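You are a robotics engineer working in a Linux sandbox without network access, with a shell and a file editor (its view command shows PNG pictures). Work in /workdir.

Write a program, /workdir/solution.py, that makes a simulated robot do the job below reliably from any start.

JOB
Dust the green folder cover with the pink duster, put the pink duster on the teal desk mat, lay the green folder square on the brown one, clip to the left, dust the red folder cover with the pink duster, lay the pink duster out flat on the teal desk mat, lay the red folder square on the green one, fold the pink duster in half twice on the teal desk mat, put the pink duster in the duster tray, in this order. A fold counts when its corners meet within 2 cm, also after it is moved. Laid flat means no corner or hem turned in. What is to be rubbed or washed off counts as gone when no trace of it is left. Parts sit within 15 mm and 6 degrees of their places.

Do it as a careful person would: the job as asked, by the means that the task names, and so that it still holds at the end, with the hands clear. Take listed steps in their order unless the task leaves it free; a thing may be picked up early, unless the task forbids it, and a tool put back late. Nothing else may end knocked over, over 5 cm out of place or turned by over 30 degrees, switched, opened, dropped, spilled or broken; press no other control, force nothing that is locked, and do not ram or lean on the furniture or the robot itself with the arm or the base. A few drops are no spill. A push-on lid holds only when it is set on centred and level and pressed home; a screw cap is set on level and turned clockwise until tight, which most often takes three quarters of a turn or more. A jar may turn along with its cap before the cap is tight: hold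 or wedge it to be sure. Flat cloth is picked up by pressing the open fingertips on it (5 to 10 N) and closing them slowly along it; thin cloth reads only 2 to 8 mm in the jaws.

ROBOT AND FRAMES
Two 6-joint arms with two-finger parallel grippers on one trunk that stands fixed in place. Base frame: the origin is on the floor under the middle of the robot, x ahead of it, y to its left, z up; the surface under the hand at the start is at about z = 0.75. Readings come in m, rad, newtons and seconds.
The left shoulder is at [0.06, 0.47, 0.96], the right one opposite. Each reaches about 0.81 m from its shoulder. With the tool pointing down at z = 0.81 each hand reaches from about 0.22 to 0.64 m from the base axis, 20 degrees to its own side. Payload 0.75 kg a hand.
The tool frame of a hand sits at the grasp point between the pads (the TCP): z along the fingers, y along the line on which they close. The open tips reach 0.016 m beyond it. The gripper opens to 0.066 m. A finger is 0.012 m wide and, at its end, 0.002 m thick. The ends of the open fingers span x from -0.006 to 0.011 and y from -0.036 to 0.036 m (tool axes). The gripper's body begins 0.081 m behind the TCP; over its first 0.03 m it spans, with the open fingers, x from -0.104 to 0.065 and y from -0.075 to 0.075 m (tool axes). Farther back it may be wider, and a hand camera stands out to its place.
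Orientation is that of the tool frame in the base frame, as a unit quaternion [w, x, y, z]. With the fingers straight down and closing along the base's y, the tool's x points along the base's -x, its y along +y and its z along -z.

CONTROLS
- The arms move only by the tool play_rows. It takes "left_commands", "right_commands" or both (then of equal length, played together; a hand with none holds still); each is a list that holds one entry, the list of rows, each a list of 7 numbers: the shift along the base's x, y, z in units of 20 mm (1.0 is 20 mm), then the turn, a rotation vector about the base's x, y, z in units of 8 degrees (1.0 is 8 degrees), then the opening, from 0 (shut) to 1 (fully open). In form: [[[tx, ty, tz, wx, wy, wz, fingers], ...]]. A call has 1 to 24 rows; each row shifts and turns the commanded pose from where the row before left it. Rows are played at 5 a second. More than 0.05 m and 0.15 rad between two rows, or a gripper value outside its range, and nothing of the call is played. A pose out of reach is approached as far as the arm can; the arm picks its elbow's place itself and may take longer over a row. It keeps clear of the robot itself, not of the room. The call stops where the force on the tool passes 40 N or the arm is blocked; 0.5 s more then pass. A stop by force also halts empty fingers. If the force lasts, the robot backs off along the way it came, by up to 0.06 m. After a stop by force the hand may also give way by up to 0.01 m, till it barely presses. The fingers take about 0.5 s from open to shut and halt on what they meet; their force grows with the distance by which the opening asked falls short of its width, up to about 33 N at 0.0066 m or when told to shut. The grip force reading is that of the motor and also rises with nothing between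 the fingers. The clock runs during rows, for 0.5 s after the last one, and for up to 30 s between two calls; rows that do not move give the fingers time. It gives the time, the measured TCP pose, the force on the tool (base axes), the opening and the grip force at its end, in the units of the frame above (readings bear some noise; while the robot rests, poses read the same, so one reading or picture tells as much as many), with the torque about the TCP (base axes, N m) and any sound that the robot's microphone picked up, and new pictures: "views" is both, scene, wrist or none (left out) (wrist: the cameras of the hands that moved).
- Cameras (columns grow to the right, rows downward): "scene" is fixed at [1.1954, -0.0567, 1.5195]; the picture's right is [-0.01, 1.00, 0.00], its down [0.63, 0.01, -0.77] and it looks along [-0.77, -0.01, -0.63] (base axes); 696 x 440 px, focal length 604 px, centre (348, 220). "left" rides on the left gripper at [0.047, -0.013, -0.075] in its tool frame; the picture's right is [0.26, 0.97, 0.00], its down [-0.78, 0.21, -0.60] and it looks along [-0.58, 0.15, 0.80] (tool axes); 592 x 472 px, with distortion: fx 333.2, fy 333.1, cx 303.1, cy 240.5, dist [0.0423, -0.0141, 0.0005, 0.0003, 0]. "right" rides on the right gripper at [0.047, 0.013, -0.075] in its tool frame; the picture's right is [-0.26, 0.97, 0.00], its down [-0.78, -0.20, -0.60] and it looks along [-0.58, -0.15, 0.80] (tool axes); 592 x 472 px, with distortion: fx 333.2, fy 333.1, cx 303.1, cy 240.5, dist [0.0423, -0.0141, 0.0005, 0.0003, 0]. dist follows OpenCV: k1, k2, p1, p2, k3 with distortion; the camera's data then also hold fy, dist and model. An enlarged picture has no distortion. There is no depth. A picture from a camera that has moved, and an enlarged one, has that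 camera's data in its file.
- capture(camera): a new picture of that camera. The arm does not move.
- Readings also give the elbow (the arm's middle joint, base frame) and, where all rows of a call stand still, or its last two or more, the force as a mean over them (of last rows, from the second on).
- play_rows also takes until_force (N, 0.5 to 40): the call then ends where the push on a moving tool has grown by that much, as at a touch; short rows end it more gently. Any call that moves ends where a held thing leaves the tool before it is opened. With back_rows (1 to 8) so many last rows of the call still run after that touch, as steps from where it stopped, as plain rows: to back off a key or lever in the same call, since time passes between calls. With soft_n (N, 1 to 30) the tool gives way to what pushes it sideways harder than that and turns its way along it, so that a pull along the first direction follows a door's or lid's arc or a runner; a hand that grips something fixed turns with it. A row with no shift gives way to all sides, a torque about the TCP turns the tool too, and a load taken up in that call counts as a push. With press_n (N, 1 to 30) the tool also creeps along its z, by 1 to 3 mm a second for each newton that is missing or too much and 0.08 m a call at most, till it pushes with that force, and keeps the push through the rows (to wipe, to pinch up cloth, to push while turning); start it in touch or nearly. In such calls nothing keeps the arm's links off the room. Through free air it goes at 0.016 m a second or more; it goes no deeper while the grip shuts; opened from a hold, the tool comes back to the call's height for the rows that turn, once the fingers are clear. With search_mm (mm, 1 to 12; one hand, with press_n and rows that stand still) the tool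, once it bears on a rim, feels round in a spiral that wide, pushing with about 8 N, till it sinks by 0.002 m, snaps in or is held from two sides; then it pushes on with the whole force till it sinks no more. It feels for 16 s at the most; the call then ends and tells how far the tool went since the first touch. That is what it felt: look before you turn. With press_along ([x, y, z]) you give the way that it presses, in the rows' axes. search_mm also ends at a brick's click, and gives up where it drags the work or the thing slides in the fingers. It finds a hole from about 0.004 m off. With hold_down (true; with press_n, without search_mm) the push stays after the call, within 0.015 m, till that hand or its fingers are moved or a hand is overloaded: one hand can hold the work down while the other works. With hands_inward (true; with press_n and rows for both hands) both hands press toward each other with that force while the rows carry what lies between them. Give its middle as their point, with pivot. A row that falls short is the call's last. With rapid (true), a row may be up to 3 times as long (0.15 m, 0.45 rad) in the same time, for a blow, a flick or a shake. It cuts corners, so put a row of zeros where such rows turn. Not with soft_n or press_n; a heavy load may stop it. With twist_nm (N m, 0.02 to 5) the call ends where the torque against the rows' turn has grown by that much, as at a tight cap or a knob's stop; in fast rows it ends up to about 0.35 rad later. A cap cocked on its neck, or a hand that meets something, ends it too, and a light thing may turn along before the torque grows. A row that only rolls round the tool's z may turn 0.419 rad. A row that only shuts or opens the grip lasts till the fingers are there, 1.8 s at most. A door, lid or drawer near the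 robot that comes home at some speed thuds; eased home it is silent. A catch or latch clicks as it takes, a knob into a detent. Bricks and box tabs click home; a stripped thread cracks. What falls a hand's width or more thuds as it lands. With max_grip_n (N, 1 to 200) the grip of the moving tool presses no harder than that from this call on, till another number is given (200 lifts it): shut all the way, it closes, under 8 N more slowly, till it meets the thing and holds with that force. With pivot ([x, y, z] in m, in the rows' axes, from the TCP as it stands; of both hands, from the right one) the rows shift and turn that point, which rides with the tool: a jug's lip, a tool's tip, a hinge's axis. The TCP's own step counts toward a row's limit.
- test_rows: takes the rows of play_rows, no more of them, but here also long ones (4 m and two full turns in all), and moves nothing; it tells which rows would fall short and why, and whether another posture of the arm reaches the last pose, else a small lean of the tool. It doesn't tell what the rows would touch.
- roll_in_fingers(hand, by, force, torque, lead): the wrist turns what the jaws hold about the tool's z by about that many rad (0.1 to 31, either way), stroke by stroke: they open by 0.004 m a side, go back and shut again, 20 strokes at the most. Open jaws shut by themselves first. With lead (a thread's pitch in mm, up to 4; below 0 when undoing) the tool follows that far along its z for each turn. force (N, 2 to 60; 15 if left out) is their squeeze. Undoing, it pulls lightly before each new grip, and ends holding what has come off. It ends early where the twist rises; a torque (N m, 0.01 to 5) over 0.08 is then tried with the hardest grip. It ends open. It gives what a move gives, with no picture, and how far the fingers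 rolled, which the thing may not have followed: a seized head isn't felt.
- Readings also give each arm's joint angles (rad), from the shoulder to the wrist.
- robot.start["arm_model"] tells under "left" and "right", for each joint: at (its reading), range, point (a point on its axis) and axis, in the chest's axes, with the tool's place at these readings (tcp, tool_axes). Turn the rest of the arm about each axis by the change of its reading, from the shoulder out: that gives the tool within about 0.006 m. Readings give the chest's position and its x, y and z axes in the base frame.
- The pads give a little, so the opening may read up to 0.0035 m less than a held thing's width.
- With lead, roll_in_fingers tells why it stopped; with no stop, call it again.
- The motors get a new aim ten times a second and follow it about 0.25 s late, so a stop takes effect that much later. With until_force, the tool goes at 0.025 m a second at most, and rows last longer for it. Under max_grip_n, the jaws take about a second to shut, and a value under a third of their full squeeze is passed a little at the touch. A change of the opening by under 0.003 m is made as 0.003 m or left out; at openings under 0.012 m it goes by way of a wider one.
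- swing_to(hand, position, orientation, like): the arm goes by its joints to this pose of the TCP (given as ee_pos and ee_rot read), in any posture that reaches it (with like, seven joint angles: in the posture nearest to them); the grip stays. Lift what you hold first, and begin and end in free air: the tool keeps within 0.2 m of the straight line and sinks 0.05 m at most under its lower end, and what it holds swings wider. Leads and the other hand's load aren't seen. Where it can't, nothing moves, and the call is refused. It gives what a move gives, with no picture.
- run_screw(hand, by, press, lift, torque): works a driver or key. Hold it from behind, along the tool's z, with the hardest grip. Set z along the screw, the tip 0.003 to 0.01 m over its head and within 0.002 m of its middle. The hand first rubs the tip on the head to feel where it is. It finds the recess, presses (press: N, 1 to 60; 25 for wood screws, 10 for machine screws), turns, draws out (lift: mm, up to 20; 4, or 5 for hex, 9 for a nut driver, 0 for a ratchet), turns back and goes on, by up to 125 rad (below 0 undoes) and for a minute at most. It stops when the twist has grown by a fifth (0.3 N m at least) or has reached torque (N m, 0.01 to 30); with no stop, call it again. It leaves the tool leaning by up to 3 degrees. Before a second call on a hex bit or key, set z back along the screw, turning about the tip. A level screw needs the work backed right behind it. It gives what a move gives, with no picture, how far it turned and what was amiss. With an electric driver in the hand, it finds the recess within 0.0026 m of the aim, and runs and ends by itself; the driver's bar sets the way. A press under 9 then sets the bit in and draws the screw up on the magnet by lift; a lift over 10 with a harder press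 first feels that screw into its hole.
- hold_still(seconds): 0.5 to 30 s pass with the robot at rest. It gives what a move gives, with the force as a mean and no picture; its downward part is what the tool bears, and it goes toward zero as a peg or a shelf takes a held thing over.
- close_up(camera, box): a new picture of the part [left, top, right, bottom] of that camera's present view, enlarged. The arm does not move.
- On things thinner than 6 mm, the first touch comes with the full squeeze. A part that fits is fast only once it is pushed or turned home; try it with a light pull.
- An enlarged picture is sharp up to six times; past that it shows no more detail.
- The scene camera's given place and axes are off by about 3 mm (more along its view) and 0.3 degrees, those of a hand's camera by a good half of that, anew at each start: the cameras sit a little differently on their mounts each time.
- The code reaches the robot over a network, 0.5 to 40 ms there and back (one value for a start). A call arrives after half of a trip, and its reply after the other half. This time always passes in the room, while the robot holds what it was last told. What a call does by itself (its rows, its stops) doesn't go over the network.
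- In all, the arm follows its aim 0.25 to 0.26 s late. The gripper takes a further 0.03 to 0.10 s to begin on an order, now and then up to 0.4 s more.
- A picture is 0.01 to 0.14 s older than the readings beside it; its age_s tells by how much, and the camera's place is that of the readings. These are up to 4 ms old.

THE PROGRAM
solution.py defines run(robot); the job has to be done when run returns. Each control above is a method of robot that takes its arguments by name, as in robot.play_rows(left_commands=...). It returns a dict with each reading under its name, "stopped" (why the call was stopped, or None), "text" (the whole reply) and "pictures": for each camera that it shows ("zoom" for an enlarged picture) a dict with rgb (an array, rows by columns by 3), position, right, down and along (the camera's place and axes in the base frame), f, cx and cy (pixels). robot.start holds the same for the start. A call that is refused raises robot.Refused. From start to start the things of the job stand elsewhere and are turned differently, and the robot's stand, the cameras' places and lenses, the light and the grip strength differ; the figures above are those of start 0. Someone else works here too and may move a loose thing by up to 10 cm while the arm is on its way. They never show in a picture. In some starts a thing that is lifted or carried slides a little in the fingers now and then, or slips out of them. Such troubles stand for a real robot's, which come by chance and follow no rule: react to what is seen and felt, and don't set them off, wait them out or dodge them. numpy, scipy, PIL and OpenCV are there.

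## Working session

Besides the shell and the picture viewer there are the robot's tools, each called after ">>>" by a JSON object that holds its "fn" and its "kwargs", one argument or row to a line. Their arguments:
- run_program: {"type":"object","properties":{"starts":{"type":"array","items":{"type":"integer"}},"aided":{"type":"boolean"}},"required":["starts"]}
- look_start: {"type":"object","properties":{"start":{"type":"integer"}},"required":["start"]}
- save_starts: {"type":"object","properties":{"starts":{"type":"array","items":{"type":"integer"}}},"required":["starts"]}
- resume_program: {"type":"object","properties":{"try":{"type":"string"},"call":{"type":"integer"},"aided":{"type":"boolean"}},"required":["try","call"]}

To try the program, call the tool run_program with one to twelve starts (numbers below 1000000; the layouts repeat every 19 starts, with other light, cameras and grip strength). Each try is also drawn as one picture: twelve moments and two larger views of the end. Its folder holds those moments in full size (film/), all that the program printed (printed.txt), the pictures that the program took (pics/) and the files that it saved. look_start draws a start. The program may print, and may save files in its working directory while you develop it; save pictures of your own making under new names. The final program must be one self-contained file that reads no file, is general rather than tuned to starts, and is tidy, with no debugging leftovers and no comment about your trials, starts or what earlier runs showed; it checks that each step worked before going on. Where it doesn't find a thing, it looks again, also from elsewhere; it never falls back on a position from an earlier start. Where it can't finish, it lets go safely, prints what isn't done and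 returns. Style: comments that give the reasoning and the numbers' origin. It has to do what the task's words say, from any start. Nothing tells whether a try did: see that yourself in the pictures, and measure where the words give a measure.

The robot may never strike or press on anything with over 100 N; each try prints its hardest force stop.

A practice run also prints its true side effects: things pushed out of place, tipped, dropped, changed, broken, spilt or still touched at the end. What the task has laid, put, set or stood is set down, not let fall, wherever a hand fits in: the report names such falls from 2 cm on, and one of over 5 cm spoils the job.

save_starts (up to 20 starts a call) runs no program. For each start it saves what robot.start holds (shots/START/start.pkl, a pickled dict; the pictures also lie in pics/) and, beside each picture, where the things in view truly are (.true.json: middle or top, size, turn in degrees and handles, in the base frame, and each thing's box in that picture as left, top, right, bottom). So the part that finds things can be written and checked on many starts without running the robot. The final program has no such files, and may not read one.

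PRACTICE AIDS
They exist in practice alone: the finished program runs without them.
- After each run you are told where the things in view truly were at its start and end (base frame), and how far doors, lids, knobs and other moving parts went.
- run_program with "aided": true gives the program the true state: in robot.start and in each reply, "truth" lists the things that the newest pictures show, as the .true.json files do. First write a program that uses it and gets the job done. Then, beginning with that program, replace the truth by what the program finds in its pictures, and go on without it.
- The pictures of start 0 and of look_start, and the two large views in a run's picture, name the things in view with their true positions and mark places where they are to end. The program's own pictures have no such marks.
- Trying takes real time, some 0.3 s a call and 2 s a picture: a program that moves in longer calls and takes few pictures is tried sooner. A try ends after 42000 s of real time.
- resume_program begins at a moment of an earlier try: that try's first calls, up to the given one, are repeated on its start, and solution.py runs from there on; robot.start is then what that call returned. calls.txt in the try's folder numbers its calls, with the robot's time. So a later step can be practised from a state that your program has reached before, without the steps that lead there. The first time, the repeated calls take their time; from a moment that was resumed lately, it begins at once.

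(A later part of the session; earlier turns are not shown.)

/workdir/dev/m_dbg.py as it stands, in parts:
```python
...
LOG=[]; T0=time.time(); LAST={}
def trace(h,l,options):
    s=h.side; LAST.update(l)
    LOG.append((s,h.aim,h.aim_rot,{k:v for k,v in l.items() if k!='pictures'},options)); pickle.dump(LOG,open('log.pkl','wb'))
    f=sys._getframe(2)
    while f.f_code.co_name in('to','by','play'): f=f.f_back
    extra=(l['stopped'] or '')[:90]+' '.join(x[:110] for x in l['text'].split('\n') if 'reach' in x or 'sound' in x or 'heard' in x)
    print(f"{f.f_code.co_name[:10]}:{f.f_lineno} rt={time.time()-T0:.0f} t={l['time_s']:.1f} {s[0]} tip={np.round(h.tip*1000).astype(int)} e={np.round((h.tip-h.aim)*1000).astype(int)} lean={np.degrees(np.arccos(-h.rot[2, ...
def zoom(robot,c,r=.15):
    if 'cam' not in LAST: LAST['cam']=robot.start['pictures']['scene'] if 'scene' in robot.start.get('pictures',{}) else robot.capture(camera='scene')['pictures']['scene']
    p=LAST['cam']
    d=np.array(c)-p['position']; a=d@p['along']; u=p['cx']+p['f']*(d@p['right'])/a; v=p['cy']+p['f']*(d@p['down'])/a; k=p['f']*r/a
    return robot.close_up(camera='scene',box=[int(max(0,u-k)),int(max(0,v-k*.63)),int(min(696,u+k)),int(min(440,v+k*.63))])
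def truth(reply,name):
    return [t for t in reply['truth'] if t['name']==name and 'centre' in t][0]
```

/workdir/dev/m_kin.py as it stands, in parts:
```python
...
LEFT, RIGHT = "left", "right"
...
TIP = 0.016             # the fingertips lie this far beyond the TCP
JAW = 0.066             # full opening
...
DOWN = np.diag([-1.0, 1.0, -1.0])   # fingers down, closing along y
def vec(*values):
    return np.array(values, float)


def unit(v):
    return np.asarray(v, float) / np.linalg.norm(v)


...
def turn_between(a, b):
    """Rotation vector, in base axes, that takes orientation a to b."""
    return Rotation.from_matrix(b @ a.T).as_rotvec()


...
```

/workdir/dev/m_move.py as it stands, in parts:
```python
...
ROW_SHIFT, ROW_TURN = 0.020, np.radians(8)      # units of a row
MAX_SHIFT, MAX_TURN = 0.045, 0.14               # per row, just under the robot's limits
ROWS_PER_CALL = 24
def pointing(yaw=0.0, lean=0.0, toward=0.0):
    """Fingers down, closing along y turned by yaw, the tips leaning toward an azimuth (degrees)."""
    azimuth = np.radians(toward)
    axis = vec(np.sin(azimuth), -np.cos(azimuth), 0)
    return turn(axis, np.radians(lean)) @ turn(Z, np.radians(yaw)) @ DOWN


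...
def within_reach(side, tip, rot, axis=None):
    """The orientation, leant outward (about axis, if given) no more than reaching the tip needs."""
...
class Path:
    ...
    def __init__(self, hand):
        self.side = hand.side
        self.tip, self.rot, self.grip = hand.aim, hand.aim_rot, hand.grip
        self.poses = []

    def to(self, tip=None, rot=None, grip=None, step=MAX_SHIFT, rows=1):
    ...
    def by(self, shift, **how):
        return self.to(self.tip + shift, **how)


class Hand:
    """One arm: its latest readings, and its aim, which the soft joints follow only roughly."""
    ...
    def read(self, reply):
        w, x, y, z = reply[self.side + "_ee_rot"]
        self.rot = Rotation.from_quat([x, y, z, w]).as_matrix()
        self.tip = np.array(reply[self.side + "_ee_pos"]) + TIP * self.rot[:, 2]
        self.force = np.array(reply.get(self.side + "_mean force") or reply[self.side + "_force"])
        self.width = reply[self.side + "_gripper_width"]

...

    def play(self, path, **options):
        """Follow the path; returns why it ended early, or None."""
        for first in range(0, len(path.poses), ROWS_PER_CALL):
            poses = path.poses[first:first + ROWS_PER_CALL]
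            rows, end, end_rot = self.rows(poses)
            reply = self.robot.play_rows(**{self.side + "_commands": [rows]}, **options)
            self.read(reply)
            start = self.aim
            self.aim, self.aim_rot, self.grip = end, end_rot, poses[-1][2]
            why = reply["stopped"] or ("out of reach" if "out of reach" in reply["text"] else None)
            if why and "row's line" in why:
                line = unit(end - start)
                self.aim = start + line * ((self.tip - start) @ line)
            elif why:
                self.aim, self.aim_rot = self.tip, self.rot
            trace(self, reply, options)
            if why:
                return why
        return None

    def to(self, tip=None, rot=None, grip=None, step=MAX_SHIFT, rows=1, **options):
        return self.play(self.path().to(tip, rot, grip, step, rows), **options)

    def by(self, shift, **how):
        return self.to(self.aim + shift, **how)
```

View /workdir/tmp/a.png

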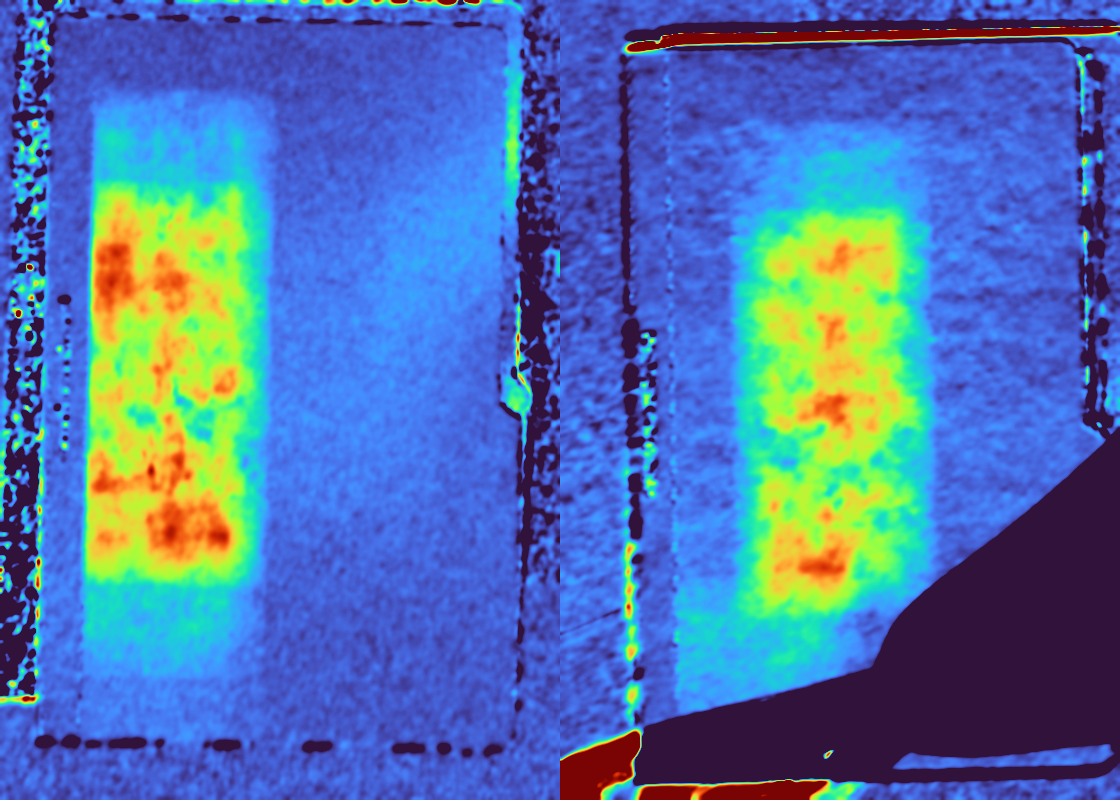

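```bash
cd /workdir; python3 - <<'EOF'
s=open('dev/m_move.py').read()
i=s.index('    def play(self, path'); j=s.index('    def to(self, tip=None, rot=None, grip=None, step=MAX_SHIFT, rows=1, **options)')
s=s[:i]+s[j:]
s=s.replace("return self.play(self.path().to(","return play(self.path().to(")
s=s.replace("        self.side = hand.side\n        self.tip,","        self.hand, self.side = hand, hand.side\n        self.tip,")
s+='''

def play(*paths, **options):
    """Follow the paths of one or both hands together; returns why they ended early, or None."""
    length = max(len(path.poses) for path in paths)
    for path in paths:
        path.poses += [(path.tip, path.rot, path.grip)] * (length - len(path.poses))
    for first in range(0, length, ROWS_PER_CALL):
        plans = [path.hand.rows(path.poses[first:first + ROWS_PER_CALL]) for path in paths]
        commands = {path.side + "_commands": [plan[0]] for path, plan in zip(paths, plans)}
        reply = paths[0].hand.robot.play_rows(**commands, **options)
        why = reply["stopped"] or ("out of reach" if "out of reach" in reply["text"] else None)
        for path, (rows, end, end_rot) in zip(paths, plans):
            hand = path.hand
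            hand.read(reply)
            hand.grip = rows[-1][6] * JAW
            if why is None:
                hand.aim, hand.aim_rot = end, end_rot
            elif "row's line" in why:
                line = unit(end - hand.aim)
                hand.aim = hand.aim + line * ((hand.tip - hand.aim) @ line)
            else:
                hand.aim, hand.aim_rot = hand.tip, hand.rot
            trace(hand, reply, options)
        if why:
            return why
    return None


def in_step(*moves, step=MAX_SHIFT, rows=1):
    """Extend several paths, each given as (path, tip, rot), so that they arrive together."""
    for path, tip, rot in moves:
        rot = within_reach(path.side, tip, path.rot if rot is None else rot)
        rows = max(rows, np.linalg.norm(tip - path.tip) / step, np.linalg.norm(turn_between(path.rot, rot)) / 0.11)
    for path, tip, rot in moves:
        path.to(tip, rot, rows=rows)
'''
open('dev/m_move.py','w').write(s)
s=open('dev/m_dbg.py').read()
s=s.replace("LOG=[];","print('T0',time.time()%10000); LOG=[];")
open('dev/m_dbg.py','w').write(s)
EOF
cat > dev/t4.py <<'EOF'
KEYS={(444,249):0,(444,271):1,(463,272):2,(436,216):3,(386,151):4,(399,188):5,(411,171):6,(458,252):7,(439,227):8,(451,164):9,(385,102):10,(504,257):11,(481,257):12,(499,256):13,(402,167):14,(439,226):15,(424,273):16,(491,262):17,(459,271):18}
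def setup(robot):
    global L,Rr,d,g,G,oc,C,RB
    RB=robot
    L,Rr=Hand(robot,LEFT),Hand(robot,RIGHT)
    d=truth(robot.start,'pink duster'); g=truth(robot.start,'green folder')
    G=np.array(g['centre']); G[2]=.813; oc=np.array(d['own_corners']); C=np.array(d['centre'])
    return KEYS[(int(round(G[0]*1000)),int(round(G[1]*1000)))]
def cloth(r,tag=''):
    t=[t for t in r['truth'] if t['name']=='pink duster']
    if t: print(tag,'cloth',np.round(np.array(t[0]['own_corners'])*1000).astype(int).tolist(),t[0]['lies_open'],t[0]['top_z'])
    return t[0] if t else None
def things(r,*names):
    for t in r['truth']:
        if t['name'] in names and 'centre' in t: print('   ',t['name'],t['centre'],t.get('yaw'),t.get('tilt'),t.get('now'))
def park():
    play(L.path().to(vec(.3,.4,1.02),DOWN),Rr.path().to(vec(.3,-.4,1.02),DOWN))
def pinch2(oc,yaw,w,ins):
    A=oc[0]+vec(ins[0],-ins[1],0); B=oc[1]+vec(ins[0],ins[1],0); A[2]=B[2]=.757
    RA=pointing(-yaw); RBb=pointing(yaw)
    play(L.path().to(A+.08*Z,RA,w).to(A+.02*Z,step=.03).to(A-.008*Z,step=.012),Rr.path().to(B+.08*Z,RBb,w).to(B+.02*Z,step=.03).to(B-.008*Z,step=.012))
    zoom(RB,(A+B)/2,.2)
    play(L.path().to(grip=0),Rr.path().to(grip=0))
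    zoom(RB,(A+B)/2,.2)
    return A,B
def expA():
    park()
    A,B=pinch2(oc,0,.05,(.025,.03))
    a,b=L.path(),Rr.path()
    in_step((a,A+vec(.05,0,.28),None),(b,B+vec(.05,0,.28),None)); play(a,b)
    cloth(zoom(RB,C+.12*Z,.35))
    off=vec(-.05,-.19,.09)
    pts=[G+vec(u,v,0) for u,v in [(.15,.06),(-.15,.06),(-.15,-.08),(.15,-.08),(.15,.06),(.15,-.01),(-.15,-.01)]]
    a,b=L.path(),Rr.path(); Rb=pointing(0,40,60)
    in_step((a,pts[0]+.2*Z,None),(b,pts[0]+off+.12*Z,Rb))
    in_step((a,pts[0]+.03*Z,None),(b,pts[0]+off,Rb))
    in_step((a,pts[0]+.0*Z,DOWN),(b,pts[0]+off,Rb),step=.015)
    if play(a,b): return
    zoom(RB,G,.35)
    for p in pts[1:]:
        a,b=L.path(),Rr.path(); in_step((a,p,DOWN),(b,p+off,Rb),step=.035)
        if play(a,b): break
        things(zoom(RB,G,.35),'green folder')
    a,b=L.path(),Rr.path()
    in_step((a,L.aim+.22*Z,None),(b,Rr.aim+.13*Z,None))
    in_step((a,A+vec(.24,0,.27),DOWN),(b,B+vec(.24,0,.27),DOWN))
    play(a,b); cloth(zoom(RB,C+.12*Z,.35))
    a,b=L.path(),Rr.path()
    in_step((a,A+vec(.2,0,.2),DOWN),(b,B+vec(.2,0,.2),DOWN),step=.03)
    in_step((a,A+vec(.04,0,.02),DOWN),(b,B+vec(.04,0,.02),DOWN),step=.03)
    in_step((a,A+vec(0,0,.005),DOWN),(b,B+vec(0,0,.005),DOWN),step=.02)
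    play(a,b); cloth(zoom(RB,C,.25))
    play(L.path().to(grip=.05).by(.08*Z),Rr.path().to(grip=.05).by(.08*Z))
    park(); cloth(zoom(RB,C,.25)); zoom(RB,G,.3)
def expB(yaw,w,ins):
    park()
    A,B=pinch2(oc,yaw,w,ins)
    A2=oc[3]+vec(-ins[0],-ins[1]+.006,0); B2=oc[2]+vec(-ins[0],ins[1],0); A2[2]=B2[2]=.765
    a,b=L.path(),Rr.path()
    in_step((a,(A+A2)/2+.11*Z,None),(b,(B+B2)/2+.11*Z,None),step=.03); play(a,b)
    cloth(zoom(RB,C,.25))
    a,b=L.path(),Rr.path()
    in_step((a,A2,None),(b,B2,None),step=.025); play(a,b)
    cloth(zoom(RB,C,.25))
    play(L.path().to(grip=w),Rr.path().to(grip=w)); cloth(zoom(RB,C,.25))
    play(L.path().by(.08*Z).to(vec(.3,.3,1.)),Rr.path().by(.08*Z).to(vec(.3,-.4,1.)))
    t=cloth(zoom(RB,C,.25)); o=np.array(t['own_corners'])
    # second fold, right to left, outer finger on the mat
    P=vec((o[2,0]+C[0])/2+.015,min(o[1,1],o[2,1])+.015,.757); Q=vec(P[0],max(o[0,1],o[3,1])-.02,.772)
    play(Rr.path().to(P+.08*Z,DOWN,.05).to(P+.02*Z).to(P-.01*Z,step=.012)); Rr.to(grip=0)
    cloth(zoom(RB,C,.25))
    Rr.to((P+Q)/2+.12*Z,step=.03); cloth(zoom(RB,C,.25))
    Rr.to(Q,step=.025); cloth(zoom(RB,C,.25))
    play(Rr.path().to(grip=.05).by(.08*Z).to(vec(.3,-.3,1.))); cloth(zoom(RB,C,.25))
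def expD():
    park()
    P=oc[0]*.5+oc[3]*.5+vec(0,-.03,0); P[2]=.757
    R=within_reach(LEFT,P+.02*Z,DOWN,Y)
    play(L.path().to(P+.08*Z,R,.05).to(P-.008*Z,step=.02)); L.to(grip=0)
    play(L.path().to(P+vec(-.05,-.05,.33))); cloth(zoom(RB,C+.12*Z,.35))
    play(L.path().to(P+vec(-.05,-.17,.27))); cloth(zoom(RB,C+.12*Z,.35))
    play(L.path().to(P+vec(0,-.04,.08),step=.03).to(P+vec(0,.02,.01),R,step=.03)); cloth(zoom(RB,C,.25))
    play(L.path().to(grip=.05).by(.08*Z).to(vec(.3,.3,1.))); cloth(zoom(RB,C,.25))
def side_grip(theta,az=90):
    zt=vec(np.cos(np.radians(az))*np.cos(np.radians(theta)),np.sin(np.radians(az))*np.cos(np.radians(theta)),-np.sin(np.radians(theta)))
    xt=-unit(np.cross(zt,Z)); return np.array([xt,np.cross(zt,xt),zt]).T
def expC():
    names=('green folder','red folder','duster tray','green folder cover','brown folder','grey folder')
    park()
    P=G+vec(0,.1165+.028+.02,0); P[2]=.792
    play(L.path().to(P+.08*Z,pointing(90),.066).to(P,step=.02))
    things(zoom(RB,G,.3),*names)
    L.by(vec(0,-.06,0),step=.01); things(zoom(RB,G,.3),*names)
    play(L.path().by(vec(0,.03,0)).by(.1*Z).to(vec(.3,.4,1.02)))
    r=zoom(RB,G,.3); c=np.array(truth(r,'green folder')['centre']); R=side_grip(32)
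    print(R)
    E=c+vec(.02,-.1165,0)
    T=E+R[:,2]*.028
    play(Rr.path().to(T+vec(0,-.07,.08),R,.066).to(T+vec(0,-.06,.008)).to(T+.008*Z,step=.01))
    things(zoom(RB,E,.2),*names); RB.capture(camera='right')
    Rr.to(grip=.035); things(zoom(RB,E,.2),*names)
    play(Rr.path().to(T+vec(0,.02,.11),grip=.0,step=.012)); things(zoom(RB,E,.3),*names)
    Rr.by(.06*Z,step=.02); things(zoom(RB,E,.3),*names); RB.capture(camera='right')
    Rr.to(rows=4)
    D=vec(.5,-.425-.1165+.04,.95)
    Rr.to(D,step=.03); things(zoom(RB,D,.4),*names)
    Rr.to(D-.055*Z,step=.01); things(zoom(RB,D,.4),*names)
    Rr.to(vec(.5,-.425-.1165+.015,.80),grip=.04,step=.01); things(zoom(RB,D-.1*Z,.3),*names)
    Rr.to(vec(.5,-.425-.1165-.03,.80),grip=.06,step=.008); things(zoom(RB,D-.1*Z,.3),*names)
    Rr.by(vec(0,-.04,.08)); things(zoom(RB,D-.1*Z,.3),*names)
def expE():
    park()
    for x in (.3,.42,.56):
        P=vec(x,G[1],.813)
        play(L.path().to(P+.04*Z,DOWN,0).to(P+.006*Z,step=.01))
        for i in range(6): L.by(-.003*Z,rows=1)
        L.by(.06*Z)
    L.to(G+.1*Z)
    for off in [(0,-.25,0),(0,-.2,0),(0,-.16,0),(0,-.12,0),(0,-.08,0)]:
        for lean in (0,40):
            rows,_,_=Rr.rows([]);
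            tip=G+.1*Z+vec(*off); Rt=within_reach(RIGHT,tip,pointing(0,lean,60))
            row=[*((tip-TIP*Rt[:,2]-(Rr.aim-TIP*Rr.aim_rot[:,2]))/.02),*(turn_between(Rr.aim_rot,Rt)/ROW_TURN),1]
            print(off,lean,RB.test_rows(right_commands=[[[float(x) for x in row]]])['text'][:200])
    L.to(G+.03*Z); Rr.to(vec(.4,-.3,.95))
    play(L.path().to(rows=15),Rr.path().to(rows=15),press_n=3)
def run(robot):
    s=setup(robot)
    {0:expA,2:lambda:expB(90,.035,(.02,.02)),7:lambda:expB(0,.035,(.015,.022)),15:lambda:expB(45,.035,(.02,.02)),8:expC,16:expD,3:expE}[s]()
EOF
cat dev/m_kin.py dev/m_move.py dev/m_dbg.py dev/t4.py > solution.py; python3 -m py_compile solution.py
```

```text
(no output)
```

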